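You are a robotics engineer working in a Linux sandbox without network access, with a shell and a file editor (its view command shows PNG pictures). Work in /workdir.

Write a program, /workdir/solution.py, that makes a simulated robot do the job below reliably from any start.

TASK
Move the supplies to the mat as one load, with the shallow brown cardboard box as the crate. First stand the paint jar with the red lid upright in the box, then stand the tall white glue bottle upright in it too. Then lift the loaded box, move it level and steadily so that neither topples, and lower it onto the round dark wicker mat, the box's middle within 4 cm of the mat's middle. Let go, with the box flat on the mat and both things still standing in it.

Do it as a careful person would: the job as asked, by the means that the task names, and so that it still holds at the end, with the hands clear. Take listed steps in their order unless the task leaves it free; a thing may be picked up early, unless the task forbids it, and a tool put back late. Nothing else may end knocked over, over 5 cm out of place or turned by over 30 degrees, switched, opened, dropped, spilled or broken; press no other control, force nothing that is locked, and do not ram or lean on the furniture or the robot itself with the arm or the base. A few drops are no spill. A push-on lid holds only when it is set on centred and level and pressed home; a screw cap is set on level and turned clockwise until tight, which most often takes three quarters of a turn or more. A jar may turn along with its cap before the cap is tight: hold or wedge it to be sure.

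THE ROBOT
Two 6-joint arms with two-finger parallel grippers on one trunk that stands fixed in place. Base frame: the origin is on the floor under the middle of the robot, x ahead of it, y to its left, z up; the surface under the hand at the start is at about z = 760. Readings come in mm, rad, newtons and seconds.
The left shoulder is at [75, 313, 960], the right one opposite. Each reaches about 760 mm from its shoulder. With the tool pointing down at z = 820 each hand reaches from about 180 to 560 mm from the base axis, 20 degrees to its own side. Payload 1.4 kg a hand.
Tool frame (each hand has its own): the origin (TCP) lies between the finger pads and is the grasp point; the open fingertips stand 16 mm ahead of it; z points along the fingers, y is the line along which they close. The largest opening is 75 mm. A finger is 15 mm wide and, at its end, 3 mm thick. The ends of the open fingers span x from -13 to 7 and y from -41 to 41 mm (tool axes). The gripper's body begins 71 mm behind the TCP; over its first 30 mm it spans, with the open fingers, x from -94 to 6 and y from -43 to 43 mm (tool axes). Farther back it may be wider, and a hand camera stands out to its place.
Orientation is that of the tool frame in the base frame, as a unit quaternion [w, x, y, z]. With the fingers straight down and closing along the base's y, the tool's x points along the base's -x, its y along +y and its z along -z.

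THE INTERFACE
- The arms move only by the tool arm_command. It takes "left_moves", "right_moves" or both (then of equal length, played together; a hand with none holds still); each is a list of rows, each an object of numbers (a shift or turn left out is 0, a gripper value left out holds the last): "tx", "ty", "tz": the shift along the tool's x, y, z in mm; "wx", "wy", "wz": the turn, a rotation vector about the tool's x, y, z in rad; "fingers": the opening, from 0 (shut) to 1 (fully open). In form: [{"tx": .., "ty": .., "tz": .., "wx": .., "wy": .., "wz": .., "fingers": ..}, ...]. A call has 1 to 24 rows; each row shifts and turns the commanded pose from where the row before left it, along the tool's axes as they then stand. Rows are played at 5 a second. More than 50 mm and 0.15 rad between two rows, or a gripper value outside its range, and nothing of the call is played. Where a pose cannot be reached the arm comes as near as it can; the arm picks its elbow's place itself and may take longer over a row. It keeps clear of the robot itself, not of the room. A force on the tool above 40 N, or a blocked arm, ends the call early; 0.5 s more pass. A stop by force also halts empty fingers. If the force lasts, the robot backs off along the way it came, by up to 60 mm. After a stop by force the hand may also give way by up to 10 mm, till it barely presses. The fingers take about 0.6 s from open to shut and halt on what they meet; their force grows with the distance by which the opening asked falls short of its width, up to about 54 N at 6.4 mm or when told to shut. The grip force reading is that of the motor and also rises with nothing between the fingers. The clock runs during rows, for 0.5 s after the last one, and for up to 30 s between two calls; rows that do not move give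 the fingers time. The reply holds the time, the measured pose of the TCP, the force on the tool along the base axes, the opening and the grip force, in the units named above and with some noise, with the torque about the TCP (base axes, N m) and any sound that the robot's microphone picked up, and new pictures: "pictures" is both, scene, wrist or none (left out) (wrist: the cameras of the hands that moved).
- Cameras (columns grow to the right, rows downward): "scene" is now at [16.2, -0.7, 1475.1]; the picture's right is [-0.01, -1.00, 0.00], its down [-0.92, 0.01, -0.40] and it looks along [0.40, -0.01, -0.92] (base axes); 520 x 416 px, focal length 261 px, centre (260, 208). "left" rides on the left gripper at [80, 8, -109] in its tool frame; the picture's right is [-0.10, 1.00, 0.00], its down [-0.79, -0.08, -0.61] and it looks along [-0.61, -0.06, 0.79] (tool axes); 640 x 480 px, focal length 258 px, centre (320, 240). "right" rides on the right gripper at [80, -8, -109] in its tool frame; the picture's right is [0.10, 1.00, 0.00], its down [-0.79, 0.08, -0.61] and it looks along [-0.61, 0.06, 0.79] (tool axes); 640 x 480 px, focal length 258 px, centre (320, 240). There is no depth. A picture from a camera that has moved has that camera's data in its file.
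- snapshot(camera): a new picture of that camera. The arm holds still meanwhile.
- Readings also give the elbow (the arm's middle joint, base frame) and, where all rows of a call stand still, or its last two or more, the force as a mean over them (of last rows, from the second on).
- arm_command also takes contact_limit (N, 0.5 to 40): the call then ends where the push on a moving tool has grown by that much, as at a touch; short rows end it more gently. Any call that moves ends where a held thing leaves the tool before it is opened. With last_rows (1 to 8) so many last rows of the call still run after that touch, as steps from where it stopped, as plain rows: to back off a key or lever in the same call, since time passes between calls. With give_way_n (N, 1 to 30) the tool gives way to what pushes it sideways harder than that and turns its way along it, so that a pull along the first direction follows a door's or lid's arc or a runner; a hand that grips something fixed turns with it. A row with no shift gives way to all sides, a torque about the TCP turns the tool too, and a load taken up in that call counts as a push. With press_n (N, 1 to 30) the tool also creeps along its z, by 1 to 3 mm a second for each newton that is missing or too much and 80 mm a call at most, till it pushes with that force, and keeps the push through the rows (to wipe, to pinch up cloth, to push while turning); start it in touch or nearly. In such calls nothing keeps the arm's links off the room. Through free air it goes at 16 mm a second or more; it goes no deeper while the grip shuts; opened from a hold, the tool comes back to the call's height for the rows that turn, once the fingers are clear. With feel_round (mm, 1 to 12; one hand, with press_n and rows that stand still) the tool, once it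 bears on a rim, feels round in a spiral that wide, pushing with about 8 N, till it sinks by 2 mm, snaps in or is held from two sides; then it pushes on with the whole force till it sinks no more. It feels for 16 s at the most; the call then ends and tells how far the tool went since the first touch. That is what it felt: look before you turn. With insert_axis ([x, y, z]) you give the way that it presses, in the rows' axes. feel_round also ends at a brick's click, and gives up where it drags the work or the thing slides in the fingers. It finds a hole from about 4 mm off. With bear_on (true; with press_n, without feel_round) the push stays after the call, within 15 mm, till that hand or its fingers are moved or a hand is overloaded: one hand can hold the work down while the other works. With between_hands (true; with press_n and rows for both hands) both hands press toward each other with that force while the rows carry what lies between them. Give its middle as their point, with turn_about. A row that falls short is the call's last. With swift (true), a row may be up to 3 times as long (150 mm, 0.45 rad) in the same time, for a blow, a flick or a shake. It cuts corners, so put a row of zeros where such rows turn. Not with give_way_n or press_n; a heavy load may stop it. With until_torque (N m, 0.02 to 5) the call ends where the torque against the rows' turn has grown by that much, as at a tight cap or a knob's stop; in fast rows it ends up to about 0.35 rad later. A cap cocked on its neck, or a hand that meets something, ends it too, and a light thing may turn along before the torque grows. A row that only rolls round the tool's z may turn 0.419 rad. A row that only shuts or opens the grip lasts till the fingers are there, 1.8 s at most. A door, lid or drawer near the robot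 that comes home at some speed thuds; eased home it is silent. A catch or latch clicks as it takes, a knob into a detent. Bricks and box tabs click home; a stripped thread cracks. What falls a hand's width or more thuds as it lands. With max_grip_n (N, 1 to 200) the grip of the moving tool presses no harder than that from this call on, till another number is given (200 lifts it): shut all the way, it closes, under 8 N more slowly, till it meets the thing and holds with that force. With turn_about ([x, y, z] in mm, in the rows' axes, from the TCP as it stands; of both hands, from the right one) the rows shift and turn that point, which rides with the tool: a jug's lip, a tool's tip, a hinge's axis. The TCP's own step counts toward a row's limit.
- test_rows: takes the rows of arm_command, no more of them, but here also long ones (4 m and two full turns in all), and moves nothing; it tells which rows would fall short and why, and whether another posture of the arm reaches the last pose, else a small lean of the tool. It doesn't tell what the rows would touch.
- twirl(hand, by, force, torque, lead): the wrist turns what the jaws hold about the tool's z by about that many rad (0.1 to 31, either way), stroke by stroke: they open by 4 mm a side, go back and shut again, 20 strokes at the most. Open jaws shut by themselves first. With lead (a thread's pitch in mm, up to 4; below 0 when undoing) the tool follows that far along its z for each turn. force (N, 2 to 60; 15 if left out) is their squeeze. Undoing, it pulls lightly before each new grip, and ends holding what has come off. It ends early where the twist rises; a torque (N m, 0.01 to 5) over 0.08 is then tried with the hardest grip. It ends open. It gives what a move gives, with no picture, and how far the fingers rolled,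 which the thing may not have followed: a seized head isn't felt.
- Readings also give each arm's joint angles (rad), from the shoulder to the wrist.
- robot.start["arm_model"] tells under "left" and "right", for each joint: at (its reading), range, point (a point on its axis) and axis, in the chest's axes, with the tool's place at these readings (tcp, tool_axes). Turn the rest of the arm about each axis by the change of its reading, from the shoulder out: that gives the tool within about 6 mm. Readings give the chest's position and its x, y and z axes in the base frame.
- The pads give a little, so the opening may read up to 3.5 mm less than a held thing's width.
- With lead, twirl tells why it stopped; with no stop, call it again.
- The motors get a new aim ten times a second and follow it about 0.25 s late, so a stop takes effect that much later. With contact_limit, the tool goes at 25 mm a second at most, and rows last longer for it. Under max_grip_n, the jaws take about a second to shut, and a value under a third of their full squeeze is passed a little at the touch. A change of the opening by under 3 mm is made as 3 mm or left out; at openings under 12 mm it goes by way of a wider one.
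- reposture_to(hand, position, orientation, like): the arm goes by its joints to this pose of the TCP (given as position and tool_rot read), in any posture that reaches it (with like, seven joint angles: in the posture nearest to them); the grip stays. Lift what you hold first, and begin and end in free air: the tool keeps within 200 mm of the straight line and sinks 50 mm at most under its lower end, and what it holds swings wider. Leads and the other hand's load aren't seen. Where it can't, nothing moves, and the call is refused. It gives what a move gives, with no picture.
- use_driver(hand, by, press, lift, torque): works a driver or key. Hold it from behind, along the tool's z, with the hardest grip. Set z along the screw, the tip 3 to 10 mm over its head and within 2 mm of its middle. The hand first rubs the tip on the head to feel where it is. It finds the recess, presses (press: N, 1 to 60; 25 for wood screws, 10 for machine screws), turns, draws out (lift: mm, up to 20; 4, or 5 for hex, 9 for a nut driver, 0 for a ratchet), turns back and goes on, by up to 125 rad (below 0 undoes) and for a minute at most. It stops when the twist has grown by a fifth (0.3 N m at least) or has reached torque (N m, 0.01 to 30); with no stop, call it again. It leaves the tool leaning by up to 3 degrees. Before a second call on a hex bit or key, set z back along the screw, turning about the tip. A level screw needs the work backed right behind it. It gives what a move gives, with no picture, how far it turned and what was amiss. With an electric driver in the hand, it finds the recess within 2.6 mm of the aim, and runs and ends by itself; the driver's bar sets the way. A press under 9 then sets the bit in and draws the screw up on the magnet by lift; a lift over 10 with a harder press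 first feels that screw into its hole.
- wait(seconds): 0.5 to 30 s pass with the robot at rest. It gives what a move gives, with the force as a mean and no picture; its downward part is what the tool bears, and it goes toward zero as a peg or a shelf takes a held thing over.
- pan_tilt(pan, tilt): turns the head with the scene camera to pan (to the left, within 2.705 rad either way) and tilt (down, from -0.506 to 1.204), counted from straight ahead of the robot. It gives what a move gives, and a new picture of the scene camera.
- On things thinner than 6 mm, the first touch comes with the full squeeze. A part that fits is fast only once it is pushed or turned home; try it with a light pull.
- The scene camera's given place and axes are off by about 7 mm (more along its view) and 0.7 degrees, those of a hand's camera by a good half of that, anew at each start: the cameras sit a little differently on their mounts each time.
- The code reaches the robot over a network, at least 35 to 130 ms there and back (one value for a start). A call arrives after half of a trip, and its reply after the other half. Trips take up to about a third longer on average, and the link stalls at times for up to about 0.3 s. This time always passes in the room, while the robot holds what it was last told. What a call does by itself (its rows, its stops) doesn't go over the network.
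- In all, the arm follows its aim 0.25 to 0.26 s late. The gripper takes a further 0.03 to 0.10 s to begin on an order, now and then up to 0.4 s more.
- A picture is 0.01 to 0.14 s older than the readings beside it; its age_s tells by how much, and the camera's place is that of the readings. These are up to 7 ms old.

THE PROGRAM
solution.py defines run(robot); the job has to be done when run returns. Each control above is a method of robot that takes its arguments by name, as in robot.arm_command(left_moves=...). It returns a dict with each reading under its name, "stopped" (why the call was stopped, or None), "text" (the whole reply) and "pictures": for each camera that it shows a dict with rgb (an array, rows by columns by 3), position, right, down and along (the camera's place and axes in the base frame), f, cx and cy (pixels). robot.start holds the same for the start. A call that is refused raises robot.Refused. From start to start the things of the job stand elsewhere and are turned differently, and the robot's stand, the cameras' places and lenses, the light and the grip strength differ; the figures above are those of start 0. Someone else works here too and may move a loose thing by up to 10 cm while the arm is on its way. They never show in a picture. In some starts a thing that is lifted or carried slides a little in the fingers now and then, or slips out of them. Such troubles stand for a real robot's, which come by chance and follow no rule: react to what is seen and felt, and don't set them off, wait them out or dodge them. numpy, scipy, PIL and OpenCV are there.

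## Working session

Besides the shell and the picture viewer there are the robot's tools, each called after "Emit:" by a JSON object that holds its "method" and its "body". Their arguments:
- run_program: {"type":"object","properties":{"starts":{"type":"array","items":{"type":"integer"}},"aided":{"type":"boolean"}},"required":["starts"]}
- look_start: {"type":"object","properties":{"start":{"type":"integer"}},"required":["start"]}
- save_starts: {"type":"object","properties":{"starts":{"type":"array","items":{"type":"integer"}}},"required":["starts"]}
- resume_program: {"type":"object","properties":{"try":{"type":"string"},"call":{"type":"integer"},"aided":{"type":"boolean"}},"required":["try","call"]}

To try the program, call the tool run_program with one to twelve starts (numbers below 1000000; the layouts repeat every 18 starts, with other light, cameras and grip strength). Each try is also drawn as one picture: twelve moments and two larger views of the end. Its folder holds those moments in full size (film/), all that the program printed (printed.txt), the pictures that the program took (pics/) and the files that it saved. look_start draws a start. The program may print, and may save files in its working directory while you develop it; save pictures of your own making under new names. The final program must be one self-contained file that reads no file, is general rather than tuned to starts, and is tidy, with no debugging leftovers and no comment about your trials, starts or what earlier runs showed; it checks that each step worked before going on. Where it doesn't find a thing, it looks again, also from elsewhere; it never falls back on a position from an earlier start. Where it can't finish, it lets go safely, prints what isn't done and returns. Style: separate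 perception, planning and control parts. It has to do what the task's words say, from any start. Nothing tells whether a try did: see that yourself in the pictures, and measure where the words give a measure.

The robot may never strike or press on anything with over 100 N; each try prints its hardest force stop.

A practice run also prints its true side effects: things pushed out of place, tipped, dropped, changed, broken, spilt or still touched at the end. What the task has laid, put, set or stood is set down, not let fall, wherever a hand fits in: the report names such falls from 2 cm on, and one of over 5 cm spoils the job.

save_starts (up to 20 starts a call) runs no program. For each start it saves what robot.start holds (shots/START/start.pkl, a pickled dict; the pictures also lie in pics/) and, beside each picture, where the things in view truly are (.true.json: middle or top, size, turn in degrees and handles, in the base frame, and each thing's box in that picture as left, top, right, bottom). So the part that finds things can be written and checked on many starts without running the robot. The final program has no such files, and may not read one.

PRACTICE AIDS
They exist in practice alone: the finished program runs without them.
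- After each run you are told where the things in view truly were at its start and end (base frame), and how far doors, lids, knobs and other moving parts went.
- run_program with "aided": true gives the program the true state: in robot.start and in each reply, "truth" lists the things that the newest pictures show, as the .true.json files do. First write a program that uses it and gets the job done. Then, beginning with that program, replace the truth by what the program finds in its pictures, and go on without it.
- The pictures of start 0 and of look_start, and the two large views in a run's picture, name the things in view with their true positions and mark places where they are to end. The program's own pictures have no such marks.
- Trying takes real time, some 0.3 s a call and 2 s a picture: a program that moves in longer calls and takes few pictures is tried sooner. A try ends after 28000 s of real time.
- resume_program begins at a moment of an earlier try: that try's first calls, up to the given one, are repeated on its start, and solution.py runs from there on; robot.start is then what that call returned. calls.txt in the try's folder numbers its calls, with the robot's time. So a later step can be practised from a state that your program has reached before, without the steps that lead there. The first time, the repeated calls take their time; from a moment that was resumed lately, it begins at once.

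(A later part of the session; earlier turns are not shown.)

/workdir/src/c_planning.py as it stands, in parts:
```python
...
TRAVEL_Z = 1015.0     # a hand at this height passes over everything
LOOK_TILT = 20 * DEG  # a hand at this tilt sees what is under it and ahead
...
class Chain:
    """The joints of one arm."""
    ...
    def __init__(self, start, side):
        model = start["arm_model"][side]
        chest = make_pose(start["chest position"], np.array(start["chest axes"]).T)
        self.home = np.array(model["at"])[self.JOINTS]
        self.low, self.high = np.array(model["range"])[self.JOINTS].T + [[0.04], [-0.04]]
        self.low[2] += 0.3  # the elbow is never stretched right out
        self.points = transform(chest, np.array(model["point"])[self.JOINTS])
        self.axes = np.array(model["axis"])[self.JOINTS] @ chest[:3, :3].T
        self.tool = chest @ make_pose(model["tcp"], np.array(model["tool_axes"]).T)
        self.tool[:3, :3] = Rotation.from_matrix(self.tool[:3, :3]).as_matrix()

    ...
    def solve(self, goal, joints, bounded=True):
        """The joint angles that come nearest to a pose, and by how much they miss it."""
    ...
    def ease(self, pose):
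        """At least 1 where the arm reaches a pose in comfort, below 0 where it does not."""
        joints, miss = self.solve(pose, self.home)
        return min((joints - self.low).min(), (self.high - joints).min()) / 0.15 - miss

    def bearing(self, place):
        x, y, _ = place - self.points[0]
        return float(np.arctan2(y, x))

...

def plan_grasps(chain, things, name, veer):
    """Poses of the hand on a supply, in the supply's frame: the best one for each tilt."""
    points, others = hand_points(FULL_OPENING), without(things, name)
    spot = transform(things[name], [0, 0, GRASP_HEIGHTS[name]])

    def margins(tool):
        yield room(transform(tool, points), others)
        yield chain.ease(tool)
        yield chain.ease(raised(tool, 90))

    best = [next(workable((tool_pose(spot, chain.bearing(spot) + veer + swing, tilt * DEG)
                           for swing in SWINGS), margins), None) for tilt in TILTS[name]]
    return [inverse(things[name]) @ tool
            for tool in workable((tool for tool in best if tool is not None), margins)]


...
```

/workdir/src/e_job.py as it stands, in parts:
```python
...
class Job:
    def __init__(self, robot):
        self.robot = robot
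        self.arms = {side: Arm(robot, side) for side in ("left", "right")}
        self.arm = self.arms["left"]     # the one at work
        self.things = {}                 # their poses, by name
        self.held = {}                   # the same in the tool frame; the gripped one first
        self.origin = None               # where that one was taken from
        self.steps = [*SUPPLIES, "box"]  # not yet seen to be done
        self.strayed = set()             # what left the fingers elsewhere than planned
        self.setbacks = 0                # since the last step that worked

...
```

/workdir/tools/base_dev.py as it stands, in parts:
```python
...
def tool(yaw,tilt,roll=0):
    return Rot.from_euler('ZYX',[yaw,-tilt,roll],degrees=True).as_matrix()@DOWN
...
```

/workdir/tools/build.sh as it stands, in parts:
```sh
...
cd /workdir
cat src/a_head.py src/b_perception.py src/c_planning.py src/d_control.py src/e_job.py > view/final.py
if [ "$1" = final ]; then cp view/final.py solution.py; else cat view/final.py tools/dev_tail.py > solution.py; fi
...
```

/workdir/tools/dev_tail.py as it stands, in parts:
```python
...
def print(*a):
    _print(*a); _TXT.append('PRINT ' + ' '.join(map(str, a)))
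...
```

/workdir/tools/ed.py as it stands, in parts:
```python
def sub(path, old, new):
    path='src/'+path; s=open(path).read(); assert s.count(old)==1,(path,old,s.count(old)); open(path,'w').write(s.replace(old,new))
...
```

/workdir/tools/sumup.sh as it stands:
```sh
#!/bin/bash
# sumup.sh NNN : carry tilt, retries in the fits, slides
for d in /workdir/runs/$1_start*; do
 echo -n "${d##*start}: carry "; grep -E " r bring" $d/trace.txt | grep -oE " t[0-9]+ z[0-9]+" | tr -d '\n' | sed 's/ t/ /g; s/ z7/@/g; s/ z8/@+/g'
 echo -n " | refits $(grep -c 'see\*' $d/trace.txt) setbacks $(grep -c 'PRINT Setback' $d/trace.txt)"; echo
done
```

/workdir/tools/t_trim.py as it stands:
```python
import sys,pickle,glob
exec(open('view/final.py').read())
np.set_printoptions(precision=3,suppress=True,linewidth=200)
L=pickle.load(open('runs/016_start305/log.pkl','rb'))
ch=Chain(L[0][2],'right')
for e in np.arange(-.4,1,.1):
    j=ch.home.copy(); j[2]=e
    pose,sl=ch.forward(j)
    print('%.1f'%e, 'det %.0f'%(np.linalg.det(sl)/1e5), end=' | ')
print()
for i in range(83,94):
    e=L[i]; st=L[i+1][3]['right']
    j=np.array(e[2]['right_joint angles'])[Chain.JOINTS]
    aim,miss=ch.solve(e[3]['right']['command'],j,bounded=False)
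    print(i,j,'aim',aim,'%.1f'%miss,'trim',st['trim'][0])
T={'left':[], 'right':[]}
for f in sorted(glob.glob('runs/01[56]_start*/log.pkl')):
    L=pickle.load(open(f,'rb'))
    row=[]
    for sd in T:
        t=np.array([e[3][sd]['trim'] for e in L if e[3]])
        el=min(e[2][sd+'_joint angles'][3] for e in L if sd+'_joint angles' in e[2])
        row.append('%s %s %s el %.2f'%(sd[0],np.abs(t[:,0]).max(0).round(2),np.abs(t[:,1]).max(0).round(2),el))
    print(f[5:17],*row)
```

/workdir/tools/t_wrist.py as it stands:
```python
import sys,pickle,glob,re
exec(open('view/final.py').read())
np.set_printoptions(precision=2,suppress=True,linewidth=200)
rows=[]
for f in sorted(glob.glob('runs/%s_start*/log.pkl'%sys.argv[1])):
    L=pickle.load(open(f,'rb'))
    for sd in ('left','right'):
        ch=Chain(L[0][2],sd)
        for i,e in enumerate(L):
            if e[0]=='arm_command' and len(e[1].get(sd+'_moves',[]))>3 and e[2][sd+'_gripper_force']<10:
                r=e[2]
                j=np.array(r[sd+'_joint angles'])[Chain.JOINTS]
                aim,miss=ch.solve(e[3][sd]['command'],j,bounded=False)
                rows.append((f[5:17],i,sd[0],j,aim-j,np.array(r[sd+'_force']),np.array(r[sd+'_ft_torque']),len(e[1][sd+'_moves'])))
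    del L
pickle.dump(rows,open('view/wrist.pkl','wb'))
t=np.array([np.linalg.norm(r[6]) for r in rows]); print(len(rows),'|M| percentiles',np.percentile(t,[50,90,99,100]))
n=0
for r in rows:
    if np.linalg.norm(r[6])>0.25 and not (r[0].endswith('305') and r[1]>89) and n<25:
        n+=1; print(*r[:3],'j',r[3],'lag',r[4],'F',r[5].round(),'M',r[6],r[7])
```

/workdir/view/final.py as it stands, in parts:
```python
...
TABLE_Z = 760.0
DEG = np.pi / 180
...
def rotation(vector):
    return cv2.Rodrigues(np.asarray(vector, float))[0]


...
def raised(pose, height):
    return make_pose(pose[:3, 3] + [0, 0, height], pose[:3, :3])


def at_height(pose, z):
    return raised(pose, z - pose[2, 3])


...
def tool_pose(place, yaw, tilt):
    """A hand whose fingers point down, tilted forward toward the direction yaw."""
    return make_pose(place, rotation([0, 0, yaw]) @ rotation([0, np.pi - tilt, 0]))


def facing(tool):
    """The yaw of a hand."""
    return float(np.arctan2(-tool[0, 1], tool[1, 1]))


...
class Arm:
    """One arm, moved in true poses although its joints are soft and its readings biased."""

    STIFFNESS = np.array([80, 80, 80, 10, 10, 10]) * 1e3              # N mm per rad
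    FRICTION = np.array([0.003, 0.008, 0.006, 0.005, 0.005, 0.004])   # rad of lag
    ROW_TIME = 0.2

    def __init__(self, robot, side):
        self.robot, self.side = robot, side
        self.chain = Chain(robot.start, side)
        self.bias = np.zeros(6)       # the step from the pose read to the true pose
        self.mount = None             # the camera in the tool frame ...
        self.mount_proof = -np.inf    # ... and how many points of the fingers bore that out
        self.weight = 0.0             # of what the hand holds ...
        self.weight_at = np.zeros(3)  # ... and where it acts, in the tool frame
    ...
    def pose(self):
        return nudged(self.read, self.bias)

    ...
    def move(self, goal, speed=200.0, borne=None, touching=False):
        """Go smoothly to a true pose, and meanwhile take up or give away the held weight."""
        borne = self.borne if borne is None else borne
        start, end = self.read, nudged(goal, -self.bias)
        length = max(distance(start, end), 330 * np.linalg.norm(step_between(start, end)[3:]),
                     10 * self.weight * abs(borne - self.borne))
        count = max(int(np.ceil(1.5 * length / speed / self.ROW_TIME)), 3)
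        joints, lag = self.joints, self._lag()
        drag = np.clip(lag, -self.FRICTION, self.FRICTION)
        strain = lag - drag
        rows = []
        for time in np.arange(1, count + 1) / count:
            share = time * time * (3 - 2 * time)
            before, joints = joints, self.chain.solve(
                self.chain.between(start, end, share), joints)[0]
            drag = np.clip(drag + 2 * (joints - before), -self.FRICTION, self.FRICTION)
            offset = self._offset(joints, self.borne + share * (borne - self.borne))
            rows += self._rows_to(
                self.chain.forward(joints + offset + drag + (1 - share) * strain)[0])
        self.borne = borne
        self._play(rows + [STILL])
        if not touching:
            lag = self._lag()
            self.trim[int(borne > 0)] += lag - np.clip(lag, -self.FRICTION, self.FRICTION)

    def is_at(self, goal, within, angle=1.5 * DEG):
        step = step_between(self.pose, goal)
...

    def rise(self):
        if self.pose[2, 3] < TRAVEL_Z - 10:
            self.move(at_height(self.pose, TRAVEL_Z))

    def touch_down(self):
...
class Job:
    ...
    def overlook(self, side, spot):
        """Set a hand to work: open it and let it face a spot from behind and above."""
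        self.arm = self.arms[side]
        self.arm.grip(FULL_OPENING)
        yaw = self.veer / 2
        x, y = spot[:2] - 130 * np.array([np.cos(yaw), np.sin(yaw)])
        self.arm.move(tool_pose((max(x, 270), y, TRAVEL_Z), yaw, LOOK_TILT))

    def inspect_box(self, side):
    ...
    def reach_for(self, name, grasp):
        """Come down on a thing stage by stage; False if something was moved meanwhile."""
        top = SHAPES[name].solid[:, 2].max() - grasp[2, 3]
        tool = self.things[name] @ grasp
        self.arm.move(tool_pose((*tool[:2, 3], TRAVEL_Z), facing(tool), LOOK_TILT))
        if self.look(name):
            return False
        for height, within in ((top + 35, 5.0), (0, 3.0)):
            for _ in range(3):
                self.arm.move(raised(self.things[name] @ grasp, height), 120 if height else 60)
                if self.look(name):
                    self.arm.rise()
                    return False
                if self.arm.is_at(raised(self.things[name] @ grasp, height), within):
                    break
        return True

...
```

```bash
cd /workdir && python - <<'EOF'
import pickle,numpy as np
np.set_printoptions(precision=2,suppress=True,linewidth=200)
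rows=pickle.load(open('view/wrist.pkl','rb'))
for run,sd in (('016_start305','r'),('016_start307','l'),('012_start12/','r'),('016_start308','r'),('013_start35/','r')):
    for r in rows:
        if r[0]==run and r[2]==sd and r[3][3]>1.27 and not (run.endswith('305') and r[1]>89): print(*r[:3],'j',r[3],'lag4 %.2f'%r[4][3],'|M| %.2f'%np.linalg.norm(r[6]))
J=np.array([r[3] for r in rows if r[7]<24]); M=np.array([np.linalg.norm(r[6]) for r in rows if r[7]<24])
for lo,hi in ((1.2,1.3),(1.3,1.35),(1.35,1.4),(1.4,1.45),(1.45,1.6)):
    print(lo,hi,[ '%d/%d'%((M[s]>.17).sum(),s.sum()) for a,b in ((0,.5),(.5,.8),(.8,1.2),(1.2,3)) for s in [(J[:,3]>lo)&(J[:,3]<=hi)&(J[:,2]>a)&(J[:,2]<=b)]])
EOF
```

```text
016_start305 3 r j [0.81 0.36 1.26 1.49 1.58 0.81] lag4 0.01 |M| 0.02
016_start305 84 r j [0.86 0.82 0.53 1.4  1.83 0.84] lag4 0.10 |M| 0.82
016_start305 88 r j [0.71 0.75 0.64 1.43 1.75 0.73] lag4 0.15 |M| 0.70
016_start305 89 r j [0.71 0.74 0.69 1.43 1.75 0.73] lag4 0.18 |M| 0.72
016_start307 1 l j [-0.73  0.08  1.61  1.45  1.58 -0.74] lag4 0.01 |M| 0.05
016_start307 33 l j [0.16 0.6  0.89 1.28 1.67 0.39] lag4 0.01 |M| 0.09
016_start307 37 l j [0.14 0.64 0.84 1.29 1.69 0.38] lag4 0.00 |M| 0.07
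016_start307 38 l j [0.06 0.96 0.29 1.42 1.69 0.38] lag4 0.03 |M| 0.65
016_start307 54 l j [0.06 0.87 0.38 1.35 1.69 0.38] lag4 0.12 |M| 0.81
016_start307 60 l j [ 0.03  0.93  0.31  1.38  1.38 -0.47] lag4 0.06 |M| 0.71
012_start12/ 3 r j [0.81 0.37 1.25 1.5  1.56 0.8 ] lag4 0.00 |M| 0.04
012_start12/ 61 r j [0.75 0.89 0.41 1.44 1.84 0.79] lag4 0.03 |M| 0.56
012_start12/ 62 r j [0.93 0.95 0.29 1.46 1.85 0.88] lag4 0.01 |M| 0.46
012_start12/ 65 r j [0.67 0.9  0.44 1.33 1.75 0.67] lag4 -0.02 |M| 0.09
012_start12/ 92 r j [0.04 0.68 0.71 1.36 1.6  0.1 ] lag4 0.02 |M| 0.07
016_start308 3 r j [0.77 0.29 1.35 1.49 1.58 0.76] lag4 0.01 |M| 0.07
016_start308 66 r j [0.9  0.78 0.59 1.46 1.84 0.88] lag4 0.04 |M| 0.38
016_start308 70 r j [0.65 0.78 0.57 1.44 1.73 0.68] lag4 0.08 |M| 0.40
013_start35/ 3 r j [0.77 0.31 1.32 1.5  1.58 0.77] lag4 0.00 |M| 0.05
013_start35/ 61 r j [0.95 0.72 0.69 1.45 1.86 0.93] lag4 0.05 |M| 0.33
013_start35/ 65 r j [0.68 0.63 0.84 1.37 1.75 0.72] lag4 -0.00 |M| 0.10
1.2 1.3 ['0/1', '0/8', '0/58', '0/39']
1.3 1.35 ['1/5', '0/3', '0/15', '0/2']
1.35 1.4 ['1/3', '0/5', '0/10', '0/3']
1.4 1.45 ['1/6', '7/11', '0/5', '0/6']
1.45 1.6 ['1/36', '2/17', '6/12', '0/70']
```

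```bash
cd /workdir && python - <<'EOF'
import sys
sys.path.insert(0,'tools')
from ed import *
sub('c_planning.py','''        self.low[2] += 0.3  # the elbow is never stretched right out
''','''        self.low[2] += 0.3    # the elbow is never stretched right out ...
        self.high[3] -= 0.05  # ... nor the wrist bent right down
''')
sub('c_planning.py','''def plan_grasps(''','''def plan_hover(chain, spot, yaw):
    """A pose high over a spot, drawn in toward the shoulder until the arm is at ease."""
    outward = rotation([0, 0, chain.bearing(spot)])[:, 0]
    poses = [at_height(tool_pose(spot - back * outward, yaw, LOOK_TILT), TRAVEL_Z)
             for back in range(0, 160, 10)]
    return max(poses, key=lambda pose: min(chain.ease(pose), 1))


def plan_grasps(''')
sub('d_control.py','''    ROW_TIME = 0.2
''','''    MOST_TRIM = 0.03                                                  # rad
    ROW_TIME = 0.2
''')
sub('d_control.py','''            self.trim[int(borne > 0)] += lag - np.clip(lag, -self.FRICTION, self.FRICTION)
''','''            self.trim[int(borne > 0)] += lag - np.clip(lag, -self.FRICTION, self.FRICTION)
            self.trim = np.clip(self.trim, -self.MOST_TRIM, self.MOST_TRIM)
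''')
sub('d_control.py','''    def rise(self):
        if self.pose[2, 3] < TRAVEL_Z - 10:
            self.move(at_height(self.pose, TRAVEL_Z))
''','''    def hover(self, spot, yaw):
        self.move(plan_hover(self.chain, np.asarray(spot, float), yaw))

    def rise(self):
        if self.pose[2, 3] < TRAVEL_Z - 10:
            self.hover(self.pose[:3, 3], facing(self.pose))
''')
sub('e_job.py','''        self.arm.move(tool_pose((max(x, 270), y, TRAVEL_Z), yaw, LOOK_TILT))
''','''        self.arm.hover((max(x, 270), y, TABLE_Z), yaw)
''')
sub('e_job.py','''        self.arm.move(tool_pose((*tool[:2, 3], TRAVEL_Z), facing(tool), LOOK_TILT))
''','''        self.arm.hover(tool[:3, 3], facing(tool))
''')
EOF
tools/build.sh; cat tools/t_plan.py | head -50; cat > tools/t_hover.py <<'EOF'
import pickle,time
exec(open('view/final.py').read())
np.set_printoptions(precision=2,suppress=True,linewidth=200)
st=pickle.load(open('runs/016_start305/log.pkl','rb'))[0][2]
for sd,spots in (('right',[(369,74,0),(400,124,0),(476,-28,0),(490,27,0),(540,-285,0),(540,-385,0),(318,-96,0),(271,-17,0),(270,-250,0)]),('left',[(238,489,0),(542,294,0),(530,24,0),(490,408,0),(299,176,0),(600,420,0),(270,300,0)])):
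    ch=Chain(st,sd)
    for s in spots:
        s=np.array(s,float); t=time.time()
        p=plan_hover(ch,s,0 if sd=='right' else ch.bearing(s))
        print(sd,s[:2],p[:3,3].round(),'back %.0f'%np.linalg.norm(p[:2,3]-s[:2]),ch.solve(p,ch.home)[0],'%.2fs'%(time.time()-t))
EOF
python tools/t_hover.py
```

```text
1220 view/final.py
import pickle,time,sys
exec(open('view/final.py').read())
np.set_printoptions(precision=0,suppress=True,linewidth=180,sign=' ')
L=pickle.load(open('view/layouts.pkl','rb'))
def yt(T): return 'yaw %4.0f tilt %2.0f'%(np.arctan2(-T[0,1],T[1,1])/DEG, np.arccos(-T[2,2])/DEG)
for s in range(18):
    st=pickle.load(open(f'shots/{s}/start.pkl','rb')); l=Chain(st,'left'); r=Chain(st,'right')
    th={n:upright([x,y,760],((yaw+90)%180-90)*DEG*(n=='box')) for n,(x,y,yaw) in L[s].items()}
    out=f'{s:2d}'; t0=time.time()
    for n in SUPPLIES:
        g=plan_grasps(l,th,n,0); p=plan_place(l,th,n,g)
        if p is None: out+=' NONE'; continue
        ro=plan_route(l,th,n,p[0],th[n],th['box']@p[1])
        out+=f' | {n} {yt(th[n]@p[0])} cl {clearance(transform(th[n]@p[0],hand_points(75)),without(th,n)):.0f} -> {p[1][:2,3]} {yt(th["box"]@p[1]@p[0])[:8]} z {ro[0][2,3]-p[0][2,3]-760:.0f} sw {distance(ro[1],l.between(ro[0],ro[2],.5)):.0f}'
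        th[n]=th['box']@p[1]
    goal=upright(th['mat'][:3,3]+[0,0,8],heading(th['box']))
    p=plan_pinch(r,th,-1,goal)
    out+=f' | pinch {p[0,3]:.0f} {yt(p)[9:]} e {r.ease(th["box"]@p):.1f} {r.ease(goal@p):.1f} cl {clearance(transform(th["box"]@p,hand_points(38)),without(th,"box")):.0f}' if p is not None else 'NO PINCH'
    print(out,'%.1fs'%(time.time()-t0))
right [369.  74.] [ 293.  -19. 1015.] back 120 [0.91 0.27 1.36 1.29 1.85 0.88] 0.02s
right [400. 124.] [ 306.    7. 1015.] back 150 [0.93 0.4  1.19 1.34 1.85 0.9 ] 0.03s
right [476. -28.] [ 409.  -72. 1015.] back 80 [0.6  0.46 1.1  1.28 1.77 0.57] 0.03s
right [490.  27.] [ 387.  -52. 1015.] back 130 [0.67 0.44 1.14 1.29 1.79 0.64] 0.03s
right [ 540. -285.] [ 500. -286. 1015.] back 40 [0.03 0.55 0.98 1.26 1.58 0.03] 0.03s
right [ 540. -385.] [ 491. -376. 1015.] back 50 [-0.18  0.54  1.    1.26  1.51 -0.17] 0.03s
right [318. -96.] [ 318.  -96. 1015.] back 0 [0.7  0.1  1.57 1.2  1.79 0.67] 0.02s
right [271. -17.] [ 271.  -17. 1015.] back 0 [0.97 0.23 1.41 1.29 1.86 0.94] 0.02s
right [ 270. -250.] [ 270. -250. 1015.] back 0 [ 0.25 -0.35  1.97  1.18  1.66  0.24] 0.03s
left [238. 489.] [ 238.  489. 1015.] back 0 [-0.82 -0.19  1.86  1.13  1.57  0.  ] 0.02s
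left [542. 294.] [ 502.  294. 1015.] back 40 [0.01 0.56 0.97 1.27 1.57 0.  ] 0.02s
left [530.  24.] [ 444.   75. 1015.] back 100 [0.53 0.57 0.94 1.28 1.57 0.  ] 0.04s
left [490. 408.] [ 490.  408. 1015.] back 0 [-0.25  0.56  0.96  1.27  1.57  0.  ] 0.02s
left [299. 176.] [ 299.  176. 1015.] back 0 [ 0.48 -0.16  1.83  1.12  1.57  0.  ] 0.02s
left [600. 420.] [ 493.  396. 1015.] back 110 [-0.22  0.56  0.96  1.27  1.57  0.  ] 0.04s
left [270. 300.] [ 270.  300. 1015.] back 0 [-0.   -0.38  1.99  1.18  1.57 -0.  ] 0.03s
```

```bash
cd /workdir && python - <<'EOF'
import sys
sys.path.insert(0,'tools')
from ed import *
sub('c_planning.py','''    """A pose high over a spot, drawn in toward the shoulder until the arm is at ease."""
    outward = rotation([0, 0, chain.bearing(spot)])[:, 0]
    poses = [at_height(tool_pose(spot - back * outward, yaw, LOOK_TILT), TRAVEL_Z)
             for back in range(0, 160, 10)]
    return max(poses, key=lambda pose: min(chain.ease(pose), 1))
''','''    """A pose high over a spot, drawn in and tilted further until the arm is at ease."""
    inward = -rotation([0, 0, chain.bearing(spot)])[:, 0]
    poses = [tool_pose([*spot[:2], TRAVEL_Z] + 10 * step * inward, yaw, LOOK_TILT + step * DEG)
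             for step in range(13)]
    return max(poses, key=lambda pose: min(chain.ease(pose), 1))
''')
sub('d_control.py','plan_hover(self.chain, np.asarray(spot, float), yaw)','plan_hover(self.chain, spot, yaw)')
sub('c_planning.py','''        x, y, _ = place - self.points[0]
''','''        x, y = place[:2] - self.points[0, :2]
''')
sub('e_job.py','self.arm.hover((max(x, 270), y, TABLE_Z), yaw)','self.arm.hover((max(x, 270), y), yaw)')
EOF
tools/build.sh; python tools/t_hover.py; python tools/t_plan.py
```

```text
1220 view/final.py
right [369.  74.] [ 331.   28. 1015.] back 60 [0.94 0.47 1.1  1.29 1.93 0.89] 0.01s
right [400. 124.] [ 337.   46. 1015.] back 100 [0.98 0.51 1.05 1.27 2.   0.91] 0.03s
right [476. -28.] [ 443.  -50. 1015.] back 40 [0.61 0.6  0.91 1.29 1.81 0.57] 0.02s
right [490.  27.] [ 434.  -15. 1015.] back 70 [0.7  0.63 0.86 1.28 1.87 0.64] 0.02s
right [ 540. -285.] [ 520. -286. 1015.] back 20 [0.03 0.61 0.89 1.26 1.58 0.03] 0.02s
right [ 540. -385.] [ 510. -380. 1015.] back 30 [-0.18  0.57  0.95  1.22  1.5  -0.17] 0.02s
right [318. -96.] [ 318.  -96. 1015.] back 0 [0.7  0.1  1.57 1.2  1.79 0.67] 0.01s
right [271. -17.] [ 271.  -17. 1015.] back 0 [0.97 0.23 1.41 1.29 1.86 0.94] 0.01s
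right [ 270. -250.] [ 270. -250. 1015.] back 0 [ 0.25 -0.35  1.97  1.18  1.66  0.24] 0.02s
left [238. 489.] [ 238.  489. 1015.] back 0 [-0.82 -0.19  1.86  1.13  1.57  0.  ] 0.02s
left [542. 294.] [ 522.  294. 1015.] back 20 [0.01 0.62 0.87 1.27 1.57 0.  ] 0.02s
left [530.  24.] [ 478.   54. 1015.] back 60 [0.53 0.65 0.84 1.2  1.57 0.  ] 0.02s
left [490. 408.] [ 490.  408. 1015.] back 0 [-0.25  0.56  0.96  1.27  1.57  0.  ] 0.01s
left [299. 176.] [ 299.  176. 1015.] back 0 [ 0.48 -0.16  1.83  1.12  1.57  0.  ] 0.01s
left [600. 420.] [ 541.  407. 1015.] back 60 [-0.22  0.71  0.74  1.24  1.57  0.  ] 0.03s
left [270. 300.] [ 270.  300. 1015.] back 0 [-0.   -0.38  1.99  1.18  1.57 -0.  ] 0.02s
 0 | jar yaw  -14 tilt 20 cl 45 -> [-60.  -8.] yaw  -43 z 90 sw 0 | bottle yaw    9 tilt 20 cl 231 -> [ 42.  14.] yaw  -34 z 90 sw 0 | pinch -0 tilt 25 e 6.7 7.5 cl 17 0.1s
 1 | jar yaw    7 tilt 20 cl 29 -> [-60.  -8.] yaw  -34 z 90 sw 0 | bottle yaw    2 tilt 30 cl 146 -> [ 42.  14.] yaw  -26 z 90 sw 0 | pinch -0 tilt 25 e 5.7 6.9 cl 17 0.1s
 2 | jar yaw  -14 tilt 20 cl 29 -> [-60.  -8.] yaw  -38 z 90 sw 0 | bottle yaw   12 tilt 25 cl 205 -> [ 42.  14.] yaw  -28 z 90 sw 0 | pinch -0 tilt 25 e 6.4 7.7 cl 17 0.1s
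 3 | jar yaw  -17 tilt 20 cl 29 -> [-60.  -8.] yaw  -43 z 90 sw 0 | bottle yaw   18 tilt 20 cl 240 -> [ 42.  14.] yaw  -31 z 90 sw 0 | pinch -0 tilt 25 e 6.9 6.1 cl 17 0.1s
 4 | jar yaw  -11 tilt 20 cl 75 -> [-60.  -8.] yaw  -43 z 90 sw 0 | bottle yaw    8 tilt 25 cl 230 -> [ 42.  14.] yaw  -33 z 90 sw 0 | pinch -0 tilt 25 e 7.1 7.5 cl 17 0.1s
 5 | jar yaw  -19 tilt 20 cl 44 -> [-60.  -8.] yaw  -39 z 90 sw 0 | bottle yaw    0 tilt 35 cl 184 -> [ 42.  14.] yaw  -30 z 90 sw 0 | pinch -0 tilt 25 e 6.4 6.7 cl 17 0.2s
 6 | jar yaw  -28 tilt 20 cl 27 -> [-60.  -8.] yaw  -43 z 90 sw 0 | bottle yaw  -16 tilt 25 cl 83 -> [ 42.  14.] yaw  -33 z 90 sw 0 | pinch -0 tilt 25 e 7.1 7.5 cl 17 0.2s
 7 | jar yaw   25 tilt 20 cl 27 -> [-60.  -8.] yaw  -34 z 90 sw 0 | bottle yaw    8 tilt 30 cl 190 -> [ 42.  14.] yaw  -26 z 90 sw 0 | pinch -0 tilt 25 e 5.7 6.9 cl 17 0.2s
 8 | jar yaw  -68 tilt 20 cl 28 -> [-60.  -8.] yaw  -32 z 90 sw 0 | bottle yaw   14 tilt 20 cl 190 -> [ 42.  14.] yaw  -23 z 90 sw 0 | pinch -0 tilt 25 e 5.6 7.7 cl 17 0.2s
 9 | jar yaw  -70 tilt 20 cl 26 -> [-60.  -8.] yaw  -34 z 90 sw 0 | bottle yaw   10 tilt 20 cl 168 -> [ 42.  14.] yaw  -24 z 90 sw 0 | pinch -0 tilt 25 e 5.8 7.6 cl 17 0.2s
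10 | jar yaw   53 tilt 20 cl 26 -> [-60.  -8.] yaw  -32 z 90 sw 0 | bottle yaw   20 tilt 20 cl 179 -> [ 42.  14.] yaw  -23 z 90 sw 0 | pinch -0 tilt 25 e 5.5 7.7 cl 17 0.1s
11 | jar yaw    1 tilt 20 cl 42 -> [-60.  -8.] yaw  -37 z 90 sw 0 | bottle yaw   28 tilt 20 cl 197 -> [ 42.  14.] yaw  -25 z 90 sw 0 | pinch -0 tilt 25 e 5.9 6.1 cl 17 0.1s
12 | jar yaw    9 tilt 20 cl 30 -> [-60.  -8.] yaw  -28 z 90 sw 0 | bottle yaw   21 tilt 25 cl 231 -> [ 42.  14.] yaw  -20 z 90 sw 0 | pinch -0 tilt 25 e 4.4 6.9 cl 17 0.1s
13 | jar yaw  -18 tilt 20 cl 26 -> [-60.  -8.] yaw  -39 z 90 sw 0 | bottle yaw   -1 tilt 35 cl 176 -> [ 42.  14.] yaw  -30 z 90 sw 0 | pinch -0 tilt 25 e 6.4 6.7 cl 17 0.3s
14 | jar yaw  -12 tilt 20 cl 33 -> [-60.  -8.] yaw  -38 z 90 sw 0 | bottle yaw   15 tilt 25 cl 242 -> [ 42.  14.] yaw  -28 z 90 sw 0 | pinch -0 tilt 25 e 6.4 7.7 cl 17 0.1s
15 | jar yaw  -27 tilt 20 cl 41 -> [-60.  -8.] yaw  -48 z 90 sw 0 | bottle yaw   -9 tilt 20 cl 132 -> [ 42.  14.] yaw  -37 z 90 sw 0 | pinch -0 tilt 25 e 7.1 6.4 cl 17 0.1s
16 | jar yaw   43 tilt 20 cl 30 -> [-60.  -8.] yaw  -32 z 90 sw 0 | bottle yaw   12 tilt 20 cl 163 -> [ 42.  14.] yaw  -23 z 90 sw 0 | pinch -0 tilt 25 e 5.6 7.7 cl 17 0.1s
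17 | jar yaw   -8 tilt 20 cl 51 -> [-60.  -8.] yaw  -38 z 90 sw 0 | bottle yaw   14 tilt 25 cl 210 -> [ 42.  14.] yaw  -28 z 90 sw 0 | pinch -0 tilt 25 e 6.4 7.7 cl 17 0.1s
```

```bash
cd /workdir && python - <<'EOF'
import sys
sys.path.insert(0,'tools')
from ed import *
sub('d_control.py','''    def rise(self):
        if self.pose[2, 3] < TRAVEL_Z - 10:
''','''    def rise(self):
        """Go straight up until the fingers are free, and on to the height for travel."""
        if self.pose[2, 3] < TRAVEL_Z - 70:
            self.move(raised(self.pose, 60), 80)
        if self.pose[2, 3] < TRAVEL_Z - 10:
''')
sub('e_job.py','''        self.held = {}
        self.arm.move(raised(self.arm.pose, 60), 80)
''','''        self.held = {}
        self.arm.rise()
''')
EOF
tools/build.sh
```

```text
1223 view/final.py
```

Emit:
{"method": "run_program", "body": {"starts": [305,307,308,312,313,314,315,316,317,318,319,320], "aided": false}}

```text
start 305: the program ran to its end; ended at 188 s after 100 calls; force stops 0; side effects: none; picture: runs/017_start305/film.png
truly, at the start (base frame, mm): barn red paint jar middle [476.0, 242.0, 794.0], turned -177.0 degrees; gift box top [440.0, 60.0, 764.0], turned 0.0 degrees; glue bottle middle [392.0, 380.0, 847.0], turned -41.0 degrees; gift box middle [440.0, 60.0, 790.0], turned 0.0 degrees; wicker mat middle [490.0, -250.0, 764.0], turned -90.0 degrees; blank plaque middle [635.0, 180.0, 766.0], turned -86.0 degrees; rough plaque middle [630.0, 380.0, 766.0], turned -95.0 degrees
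truly, at the end (base frame, mm): barn red paint jar middle [419.0, -250.0, 806.0], turned 152.0 degrees; gift box top [482.0, -247.0, 772.0], turned -1.0 degrees; glue bottle middle [518.0, -234.0, 859.0], turned -84.0 degrees; gift box middle [482.0, -247.0, 798.0], turned -1.0 degrees; wicker mat middle [490.0, -250.0, 764.0], turned -90.0 degrees
truly, parts that move: loaded glue stick slides from 0 (shut) to 126 (open) mm: 0 at the start, 0 to 0 on the way, 0 at the end; glue gun trigger turns from 0 (shut) to 17 (open) degrees: -0 at the start, -0 to -0 on the way, -0 at the end
Done: the box is on the mat, and the jar and the bottle stand in it.

start 307: the program ran to its end; ended at 251 s after 132 calls; force stops 0; side effects: none; picture: runs/017_start307/film.png
truly, at the start (base frame, mm): barn red paint jar middle [502.0, 238.0, 794.0], turned 70.0 degrees; gift box top [490.0, 60.0, 764.0], turned 0.0 degrees; glue bottle middle [375.0, 310.0, 847.0], turned -82.0 degrees; gift box middle [490.0, 60.0, 790.0], turned 0.0 degrees; wicker mat middle [540.0, -250.0, 764.0], turned -90.0 degrees
truly, at the end (base frame, mm): barn red paint jar middle [452.0, -254.0, 806.0], turned 30.0 degrees; gift box top [517.0, -249.0, 772.0], turned -1.0 degrees; glue bottle middle [551.0, -225.0, 859.0], turned -110.0 degrees; gift box middle [517.0, -249.0, 798.0], turned -1.0 degrees; wicker mat middle [540.0, -250.0, 764.0], turned -90.0 degrees
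truly, parts that move: loaded glue stick slides from 0 (shut) to 126 (open) mm: 0 at the start, 0 to 0 on the way, 0 at the end; glue gun trigger turns from 0 (shut) to 17 (open) degrees: -0 at the start, -0 to -0 on the way, -0 at the end
Setback: stopped in row 4 (right hand): the held thing left the tool
Done: the box is on the mat, and the jar and the bottle stand in it.

start 308: the program ran to its end; ended at 186 s after 98 calls; force stops 0; side effects: none; picture: runs/017_start308/film.png
truly, at the start (base frame, mm): barn red paint jar middle [381.0, 218.0, 794.0], turned -1.0 degrees; gift box top [440.0, 60.0, 764.0], turned 0.0 degrees; glue bottle middle [396.0, 374.0, 847.0], turned -125.0 degrees; gift box middle [440.0, 60.0, 790.0], turned 0.0 degrees; wicker mat middle [490.0, -250.0, 764.0], turned -90.0 degrees; blank plaque middle [635.0, 180.0, 766.0], turned -86.0 degrees; rough plaque middle [630.0, 380.0, 766.0], turned -95.0 degrees
truly, at the end (base frame, mm): barn red paint jar middle [426.0, -255.0, 806.0], turned -27.0 degrees; gift box top [487.0, -248.0, 772.0], turned -1.0 degrees; glue bottle middle [524.0, -234.0, 859.0], turned -168.0 degrees; gift box middle [487.0, -248.0, 798.0], turned -1.0 degrees; wicker mat middle [490.0, -250.0, 764.0], turned -90.0 degrees
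truly, parts that move: loaded glue stick slides from 0 (shut) to 126 (open) mm: 0 at the start, 0 to 0 on the way, 0 at the end; glue gun trigger turns from 0 (shut) to 17 (open) degrees: -0 at the start, -0 to -0 on the way, -0 at the end
Done: the box is on the mat, and the jar and the bottle stand in it.

start 312: the program ran to its end; ended at 204 s after 114 calls; force stops 0; side effects: none; picture: runs/017_start312/film.png
truly, at the start (base frame, mm): barn red paint jar middle [412.0, 222.0, 794.0], turned 65.0 degrees; gift box top [440.0, 10.0, 764.0], turned 0.0 degrees; glue bottle middle [506.0, 174.0, 847.0], turned 40.0 degrees; gift box middle [440.0, 10.0, 790.0], turned 0.0 degrees; wicker mat middle [490.0, -300.0, 764.0], turned -90.0 degrees
truly, at the end (base frame, mm): barn red paint jar middle [415.0, -307.0, 806.0], turned 37.0 degrees; gift box top [475.0, -299.0, 772.0], turned -1.0 degrees; glue bottle middle [514.0, -288.0, 859.0], turned 21.0 degrees; gift box middle [475.0, -299.0, 798.0], turned -1.0 degrees; wicker mat middle [490.0, -300.0, 764.0], turned -90.0 degrees
truly, parts that move: loaded glue stick slides from 0 (shut) to 126 (open) mm: 0 at the start, 0 to 0 on the way, 0 at the end; glue gun trigger turns from 0 (shut) to 17 (open) degrees: -0 at the start, -0 to -0 on the way, -0 at the end
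Done: the box is on the mat, and the jar and the bottle stand in it.

start 313: the program ran to its end; ended at 203 s after 105 calls; force stops 0; side effects: none; picture: runs/017_start313/film.png
truly, at the start (base frame, mm): barn red paint jar middle [536.0, 254.0, 794.0], turned -39.0 degrees; gift box top [490.0, 60.0, 764.0], turned 0.0 degrees; glue bottle middle [498.0, 359.0, 847.0], turned 20.0 degrees; gift box middle [490.0, 60.0, 790.0], turned 0.0 degrees; wicker mat middle [540.0, -250.0, 764.0], turned -90.0 degrees
truly, at the end (base frame, mm): barn red paint jar middle [464.0, -257.0, 806.0], turned -99.0 degrees; gift box top [526.0, -251.0, 772.0], turned -1.0 degrees; glue bottle middle [563.0, -238.0, 859.0], turned -18.0 degrees; gift box middle [526.0, -251.0, 798.0], turned -1.0 degrees; wicker mat middle [540.0, -250.0, 764.0], turned -90.0 degrees
truly, parts that move: loaded glue stick slides from 0 (shut) to 126 (open) mm: 0 at the start, 0 to 0 on the way, 0 at the end; glue gun trigger turns from 0 (shut) to 17 (open) degrees: -0 at the start, -0 to -0 on the way, -0 at the end
Done: the box is on the mat, and the jar and the bottle stand in it.

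start 314: the program ran to its end; ended at 206 s after 106 calls; force stops 0; side effects: none; picture: runs/017_start314/film.png
truly, at the start (base frame, mm): barn red paint jar middle [412.0, 253.0, 794.0], turned -79.0 degrees; gift box top [440.0, 110.0, 764.0], turned 0.0 degrees; glue bottle middle [490.0, 408.0, 847.0], turned 35.0 degrees; gift box middle [440.0, 110.0, 790.0], turned 0.0 degrees; wicker mat middle [490.0, -200.0, 764.0], turned -90.0 degrees; blank plaque middle [635.0, 230.0, 766.0], turned -86.0 degrees; rough plaque middle [630.0, 430.0, 766.0], turned -95.0 degrees
truly, at the end (base frame, mm): barn red paint jar middle [425.0, -210.0, 806.0], turned -147.0 degrees; gift box top [480.0, -200.0, 772.0], turned -1.0 degrees; glue bottle middle [518.0, -186.0, 859.0], turned -3.0 degrees; gift box middle [480.0, -200.0, 798.0], turned -1.0 degrees; wicker mat middle [490.0, -200.0, 764.0], turned -90.0 degrees
truly, parts that move: loaded glue stick slides from 0 (shut) to 126 (open) mm: 0 at the start, 0 to 0 on the way, 0 at the end; glue gun trigger turns from 0 (shut) to 17 (open) degrees: -0 at the start, -0 to -0 on the way, -0 at the end
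Done: the box is on the mat, and the jar and the bottle stand in it.

start 315: the program ran to its end; ended at 192 s after 102 calls; force stops 0; side effects: none; picture: runs/017_start315/film.png
truly, at the start (base frame, mm): barn red paint jar middle [339.0, 250.0, 794.0], turned 101.0 degrees; gift box top [420.0, 105.0, 764.0], turned 177.0 degrees; glue bottle middle [497.0, 376.0, 847.0], turned -33.0 degrees; gift box middle [420.0, 105.0, 790.0], turned 177.0 degrees; wicker mat middle [490.0, -200.0, 764.0], turned -90.0 degrees; blank plaque middle [635.0, 230.0, 766.0], turned -86.0 degrees; wood offcut middle [645.0, 93.0, 764.0], turned -50.0 degrees; rough plaque middle [630.0, 430.0, 766.0], turned -95.0 degrees
truly, at the end (base frame, mm): barn red paint jar middle [424.0, -198.0, 806.0], turned 137.0 degrees; gift box top [488.0, -195.0, 772.0], turned 177.0 degrees; glue bottle middle [522.0, -183.0, 859.0], turned -68.0 degrees; gift box middle [488.0, -195.0, 798.0], turned 177.0 degrees; wicker mat middle [490.0, -200.0, 764.0], turned -90.0 degrees
truly, parts that move: loaded glue stick slides from 0 (shut) to 126 (open) mm: 0 at the start, 0 to 0 on the way, 0 at the end; glue gun trigger turns from 0 (shut) to 17 (open) degrees: -0 at the start, -0 to -0 on the way, -0 at the end
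Done: the box is on the mat, and the jar and the bottle stand in it.

start 316: the program ran to its end; ended at 204 s after 110 calls; force stops 0; side effects: none; picture: runs/017_start316/film.png
truly, at the start (base frame, mm): barn red paint jar middle [373.0, 259.0, 794.0], turned 44.0 degrees; gift box top [440.0, 110.0, 764.0], turned 0.0 degrees; glue bottle middle [325.0, 395.0, 847.0], turned -170.0 degrees; gift box middle [440.0, 110.0, 790.0], turned 0.0 degrees; wicker mat middle [490.0, -200.0, 764.0], turned -90.0 degrees; blank plaque middle [635.0, 230.0, 766.0], turned -86.0 degrees; rough plaque middle [630.0, 430.0, 766.0], turned -95.0 degrees
truly, at the end (base frame, mm): barn red paint jar middle [412.0, -208.0, 806.0], turned 15.0 degrees; gift box top [476.0, -202.0, 772.0], turned -1.0 degrees; glue bottle middle [514.0, -189.0, 859.0], turned 147.0 degrees; gift box middle [476.0, -202.0, 798.0], turned -1.0 degrees; wicker mat middle [490.0, -200.0, 764.0], turned -90.0 degrees
truly, parts that move: loaded glue stick slides from 0 (shut) to 126 (open) mm: 0 at the start, 0 to 0 on the way, 0 at the end; glue gun trigger turns from 0 (shut) to 17 (open) degrees: -0 at the start, -0 to -0 on the way, -0 at the end
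Done: the box is on the mat, and the jar and the bottle stand in it.

start 317: the program ran to its end; ended at 194 s after 104 calls; force stops 0; side effects: none; picture: runs/017_start317/film.png
truly, at the start (base frame, mm): barn red paint jar middle [417.0, 308.0, 794.0], turned -33.0 degrees; gift box top [353.0, 133.0, 764.0], turned -1.0 degrees; glue bottle middle [320.0, 439.0, 847.0], turned -171.0 degrees; gift box middle [353.0, 133.0, 790.0], turned -1.0 degrees; wicker mat middle [440.0, -200.0, 764.0], turned -90.0 degrees; wood offcut middle [569.0, 41.0, 764.0], turned -105.0 degrees; blank plaque middle [585.0, 230.0, 766.0], turned -86.0 degrees; wood offcut middle [595.0, 93.0, 764.0], turned -50.0 degrees; rough plaque middle [580.0, 430.0, 766.0], turned -95.0 degrees
truly, at the end (base frame, mm): barn red paint jar middle [370.0, -201.0, 806.0], turned -73.0 degrees; gift box top [433.0, -197.0, 772.0], turned -1.0 degrees; glue bottle middle [475.0, -182.0, 859.0], turned 136.0 degrees; gift box middle [433.0, -197.0, 798.0], turned -1.0 degrees; wicker mat middle [440.0, -200.0, 764.0], turned -90.0 degrees
truly, parts that move: loaded glue stick slides from 0 (shut) to 126 (open) mm: 0 at the start, 0 to 0 on the way, 0 at the end; glue gun trigger turns from 0 (shut) to 17 (open) degrees: -0 at the start, -0 to -0 on the way, -0 at the end
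Done: the box is on the mat, and the jar and the bottle stand in it.

start 318: the program ran to its end; ended at 187 s after 98 calls; force stops 0; side effects: none; picture: runs/017_start318/film.png
truly, at the start (base frame, mm): barn red paint jar middle [412.0, 358.0, 794.0], turned -51.0 degrees; gift box top [490.0, 110.0, 764.0], turned 0.0 degrees; glue bottle middle [463.0, 456.0, 847.0], turned -144.0 degrees; gift box middle [490.0, 110.0, 790.0], turned 0.0 degrees; wicker mat middle [540.0, -200.0, 764.0], turned -90.0 degrees
truly, at the end (base frame, mm): barn red paint jar middle [472.0, -205.0, 806.0], turned -91.0 degrees; gift box top [535.0, -199.0, 772.0], turned -1.0 degrees; glue bottle middle [573.0, -188.0, 859.0], turned 170.0 degrees; gift box middle [535.0, -199.0, 798.0], turned -1.0 degrees; wicker mat middle [540.0, -200.0, 764.0], turned -90.0 degrees
truly, parts that move: loaded glue stick slides from 0 (shut) to 126 (open) mm: 0 at the start, 0 to 0 on the way, 0 at the end; glue gun trigger turns from 0 (shut) to 17 (open) degrees: -0 at the start, -0 to -0 on the way, -0 at the end
Done: the box is on the mat, and the jar and the bottle stand in it.

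start 319: the program ran to its end; ended at 222 s after 117 calls; force stops 0; side effects: none; picture: runs/017_start319/film.png
truly, at the start (base frame, mm): barn red paint jar middle [490.0, 163.0, 794.0], turned 89.0 degrees; gift box top [490.0, 10.0, 764.0], turned 0.0 degrees; glue bottle middle [542.0, 294.0, 847.0], turned 94.0 degrees; gift box middle [490.0, 10.0, 790.0], turned 0.0 degrees; wicker mat middle [540.0, -300.0, 764.0], turned -90.0 degrees; wood offcut middle [695.0, -7.0, 764.0], turned -50.0 degrees
truly, at the end (base frame, mm): barn red paint jar middle [470.0, -306.0, 806.0], turned 62.0 degrees; gift box top [534.0, -300.0, 772.0], turned 0.0 degrees; glue bottle middle [575.0, -290.0, 859.0], turned 66.0 degrees; gift box middle [534.0, -300.0, 798.0], turned 0.0 degrees; wicker mat middle [540.0, -300.0, 764.0], turned -90.0 degrees
truly, parts that move: loaded glue stick slides from 0 (shut) to 126 (open) mm: 0 at the start, 0 to 0 on the way, 0 at the end; glue gun trigger turns from 0 (shut) to 17 (open) degrees: -0 at the start, -0 to -0 on the way, -0 at the end
Done: the box is on the mat, and the jar and the bottle stand in it.

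start 320: the program ran to its end; ended at 201 s after 104 calls; force stops 0; side effects: none; picture: runs/017_start320/film.png
truly, at the start (base frame, mm): barn red paint jar middle [418.0, 223.0, 794.0], turned 31.0 degrees; gift box top [440.0, 60.0, 764.0], turned 0.0 degrees; glue bottle middle [482.0, 415.0, 847.0], turned 116.0 degrees; gift box middle [440.0, 60.0, 790.0], turned 0.0 degrees; wicker mat middle [490.0, -250.0, 764.0], turned -90.0 degrees; blank plaque middle [635.0, 180.0, 766.0], turned -86.0 degrees; rough plaque middle [630.0, 380.0, 766.0], turned -95.0 degrees
truly, at the end (base frame, mm): barn red paint jar middle [417.0, -256.0, 806.0], turned 2.0 degrees; gift box top [482.0, -251.0, 772.0], turned -1.0 degrees; glue bottle middle [519.0, -238.0, 859.0], turned 69.0 degrees; gift box middle [482.0, -251.0, 798.0], turned -1.0 degrees; wicker mat middle [490.0, -250.0, 764.0], turned -90.0 degrees
truly, parts that move: loaded glue stick slides from 0 (shut) to 126 (open) mm: 0 at the start, 0 to 0 on the way, 0 at the end; glue gun trigger turns from 0 (shut) to 17 (open) degrees: -0 at the start, -0 to -0 on the way, -0 at the end
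Done: the box is on the mat, and the jar and the bottle stand in it.
```

```bash
cd /workdir && python tools/t_wrist.py 017; python tools/t_trim.py 2>/dev/null | grep -c . ; tools/sumup.sh 017 | cut -c1-5,60-; grep -v bias runs/017_start307/trace.txt | cut -c1-170 | awk '/ r grip \(0/{f=1} f' | head -60
```

```text
378 |M| percentiles [0.07 0.09 0.12 0.14]
36
305: 
307: 
308: 
312: 
313: 
314: 
315: 
316: 
317: 
318: 
319: 
320: 
 79 148.3 r grip (0, 200) w 2.2/50 
          slide [ 0.4 -0.  -0.1] [-0.3  0.3 -0. ]
 80       see mat 146/150
          held  lean [ 0.2 -0.5]
 81 152.3 r bring     to [477. -29. 804.] err [ 2.1  2.1 -2. ] [ 0.3 -0.  -0.2] w 2.5/51 b1 
 82 154.0 r bring     to [477. -29. 824.] err [ 0.1 -1.3 -7.2] [-0.7  0.3 -0.1] w 2.5/50 b1 
          slide [ 1.  -0.1  0.6] [ 1.   0.6 -0.2]
 83       see mat 142/142
          held  lean [1.4 1.9]
   STOPPED stopped in row 4 (right hand): the held thing left the tool; the commanded pose is now the measured one
 84 156.5 r bring     to [478. -29. 825.] err [14.9 13.3 24. ] [ 3.8 -4.2 -0.3] w 0.0/38 b1 
PRINT Setback: stopped in row 4 (right hand): the held thing left the tool
 87 160.1 r grip (38.0,) w 38.1/0 
 88 162.1 r rise      to [493. -19. 907.] err [ -1.5  -1.1 -10.2] [-0.9  1.1  0. ] w 38.1/0 b0 
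 89 164.0 r hover     to [ 449.  -47. 1015.] err [ 1.2 -2.8  4.2] [ 0.1 -0.6 -0.2] w 38.1/0 b0 
 90 169.3 r park      to [ 200. -580. 1015.] err [ 2.2 -1.7  2.6] [-0.4  0.3  0.1] w 38.1/0 b0 
 91       see mat 74/80; box 60/62; jar 15/15; bottle 9/9
 92 172.7 r grip (75.0,) w 75.0/0 
 94 179.1 r hover     to [ 368.   27. 1015.] err [ 1.5 -4.1  0.3] [-0.3  0.6 -0.4] w 75.0/0 b0 
 95       see mat 101/102; box 121/135; jar 47/47; bottle 25/25
 96 181.4 r grip (38.0,) w 38.1/0 
 97 183.1 r hover     to [ 440.  -51. 1015.] err [-2.2  1.2 -2.8] [-0.2  0.2  0.1] w 38.1/0 b0 
 98       see mat 120/120; box 115/117; jar 49/49; bottle 35/35
 99 187.0 r reach_for to [485. -25. 855.] err [-1.2 -1.6  1.6] [-0.2  0.1 -0. ] w 38.1/0 b0 
100       see mat 115/127; box 96/100; jar 92/92; bottle 31/49
101 189.4 r reach_for to [491. -25. 855.] err [-0.4  0.3  0.9] [-0.  -0.   0.1] w 38.1/0 b0 
102       see* mat 121/124; box 96/100; jar 77/77; bottle 34/60 FIRST {'mat': (120, 124), 'box': (97, 101), 'jar': (77, 77), 'bottle': (33, 60)}
103 191.8 r reach_for to [493. -26. 855.] err [-0.3 -0.2 -1. ] [-0.1 -0.2 -0.2] w 38.1/0 b0 
104       see*** mat 123/124; box 102/132; jar 69/69 FIRST {'mat': (123, 124), 'box': (98, 100), 'jar': (69, 69), 'bottle': (40, 80)}
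105 195.3 r reach_for to [493. -26. 796.] err [1.7 0.4 1.1] [ 0.2 -0.1 -0. ] w 38.1/0 b0 
106       see mat 92/119; box 86/99; jar 55/55
107 197.7 r grip (0, 200) w 2.5/50 
          slide [-0.7 -0.8 -0.7] [ 0.5 -0.7 -0. ]
108       see mat 113/139
          held  lean [-0.9 -0.2]
109 201.6 r bring     to [496. -25. 806.] err [ 1.8  0.9 -0.2] [ 0.4 -0.1 -0.3] w 2.5/50 b1 
110 203.3 r bring     to [496. -25. 826.] err [ 0.4  0.8 -6.3] [ 0.2  0.2 -0.1] w 2.5/51 b1 
          slide [ 0.2 -0.1  0.1] [ 0.3 -0.1 -0.2]
111       see mat 133/133
          held  lean [0.1 0.1]
112 207.4 r bring     to [ 502. -102.  826.] err [1.5 0.  0.2] [ 0.3  0.3 -0.3] w 2.5/50 b1 
          slide [-0.  -0.1 -0.1] [ 0.1 -0.  -0. ]
113       see mat 75/75
          held  lean [ 0.  -0.4]
114 211.6 r bring     to [ 508. -180.  826.] err [ 0.4 -0.6  1.9] [ 0.4 -0.1  0.2] w 2.5/50 b1 
          slide [ 0.1 -0.   0. ] [-0.1  0.1 -0. ]
115       see mat 75/75
          held  lean [-0.2 -0.7]
116 215.8 r bring     to [ 514. -258.  826.] err [-1.4 -0.1  0.6] [ 0.2 -0.1  0.2] w 2.5/50 b1 
          slide [ 0.3 -0.1  0.1] [-0.2  0.1  0.1]
117       see mat 82/82
          held  lean [-0.2 -0.7]
118 219.9 r bring     to [ 520. -337.  826.] err [-0.9 -0.9  5.4] [-0.  -0.5  0.3] w 2.5/50 b1 
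          slide [-0.2  0.  -0.1] [ 0.2 -0.1 -0. ]
119       see mat 85/85
          held  lean [-0.8 -0.2]
120 222.3 r bring     to [ 520. -337.  814.] err [0.8 0.2 2.3] [ 0.2 -0.4  0.3] w 2.5/50 b1 
121 225.4 r bring     to [ 520. -337.  802.] err [-5.5 -1.1 -3.1] [-0.5  1.5  0.1] w 2.2/50 b0 
122 226.8 r touch_down to [ 514. -338.  793.] err [-0.2 -0.1  5.5] [ 0.   0.  -0.1] w 2.2/50 b0 
124 229.7 r grip (38.0,) w 38.4/0 
```

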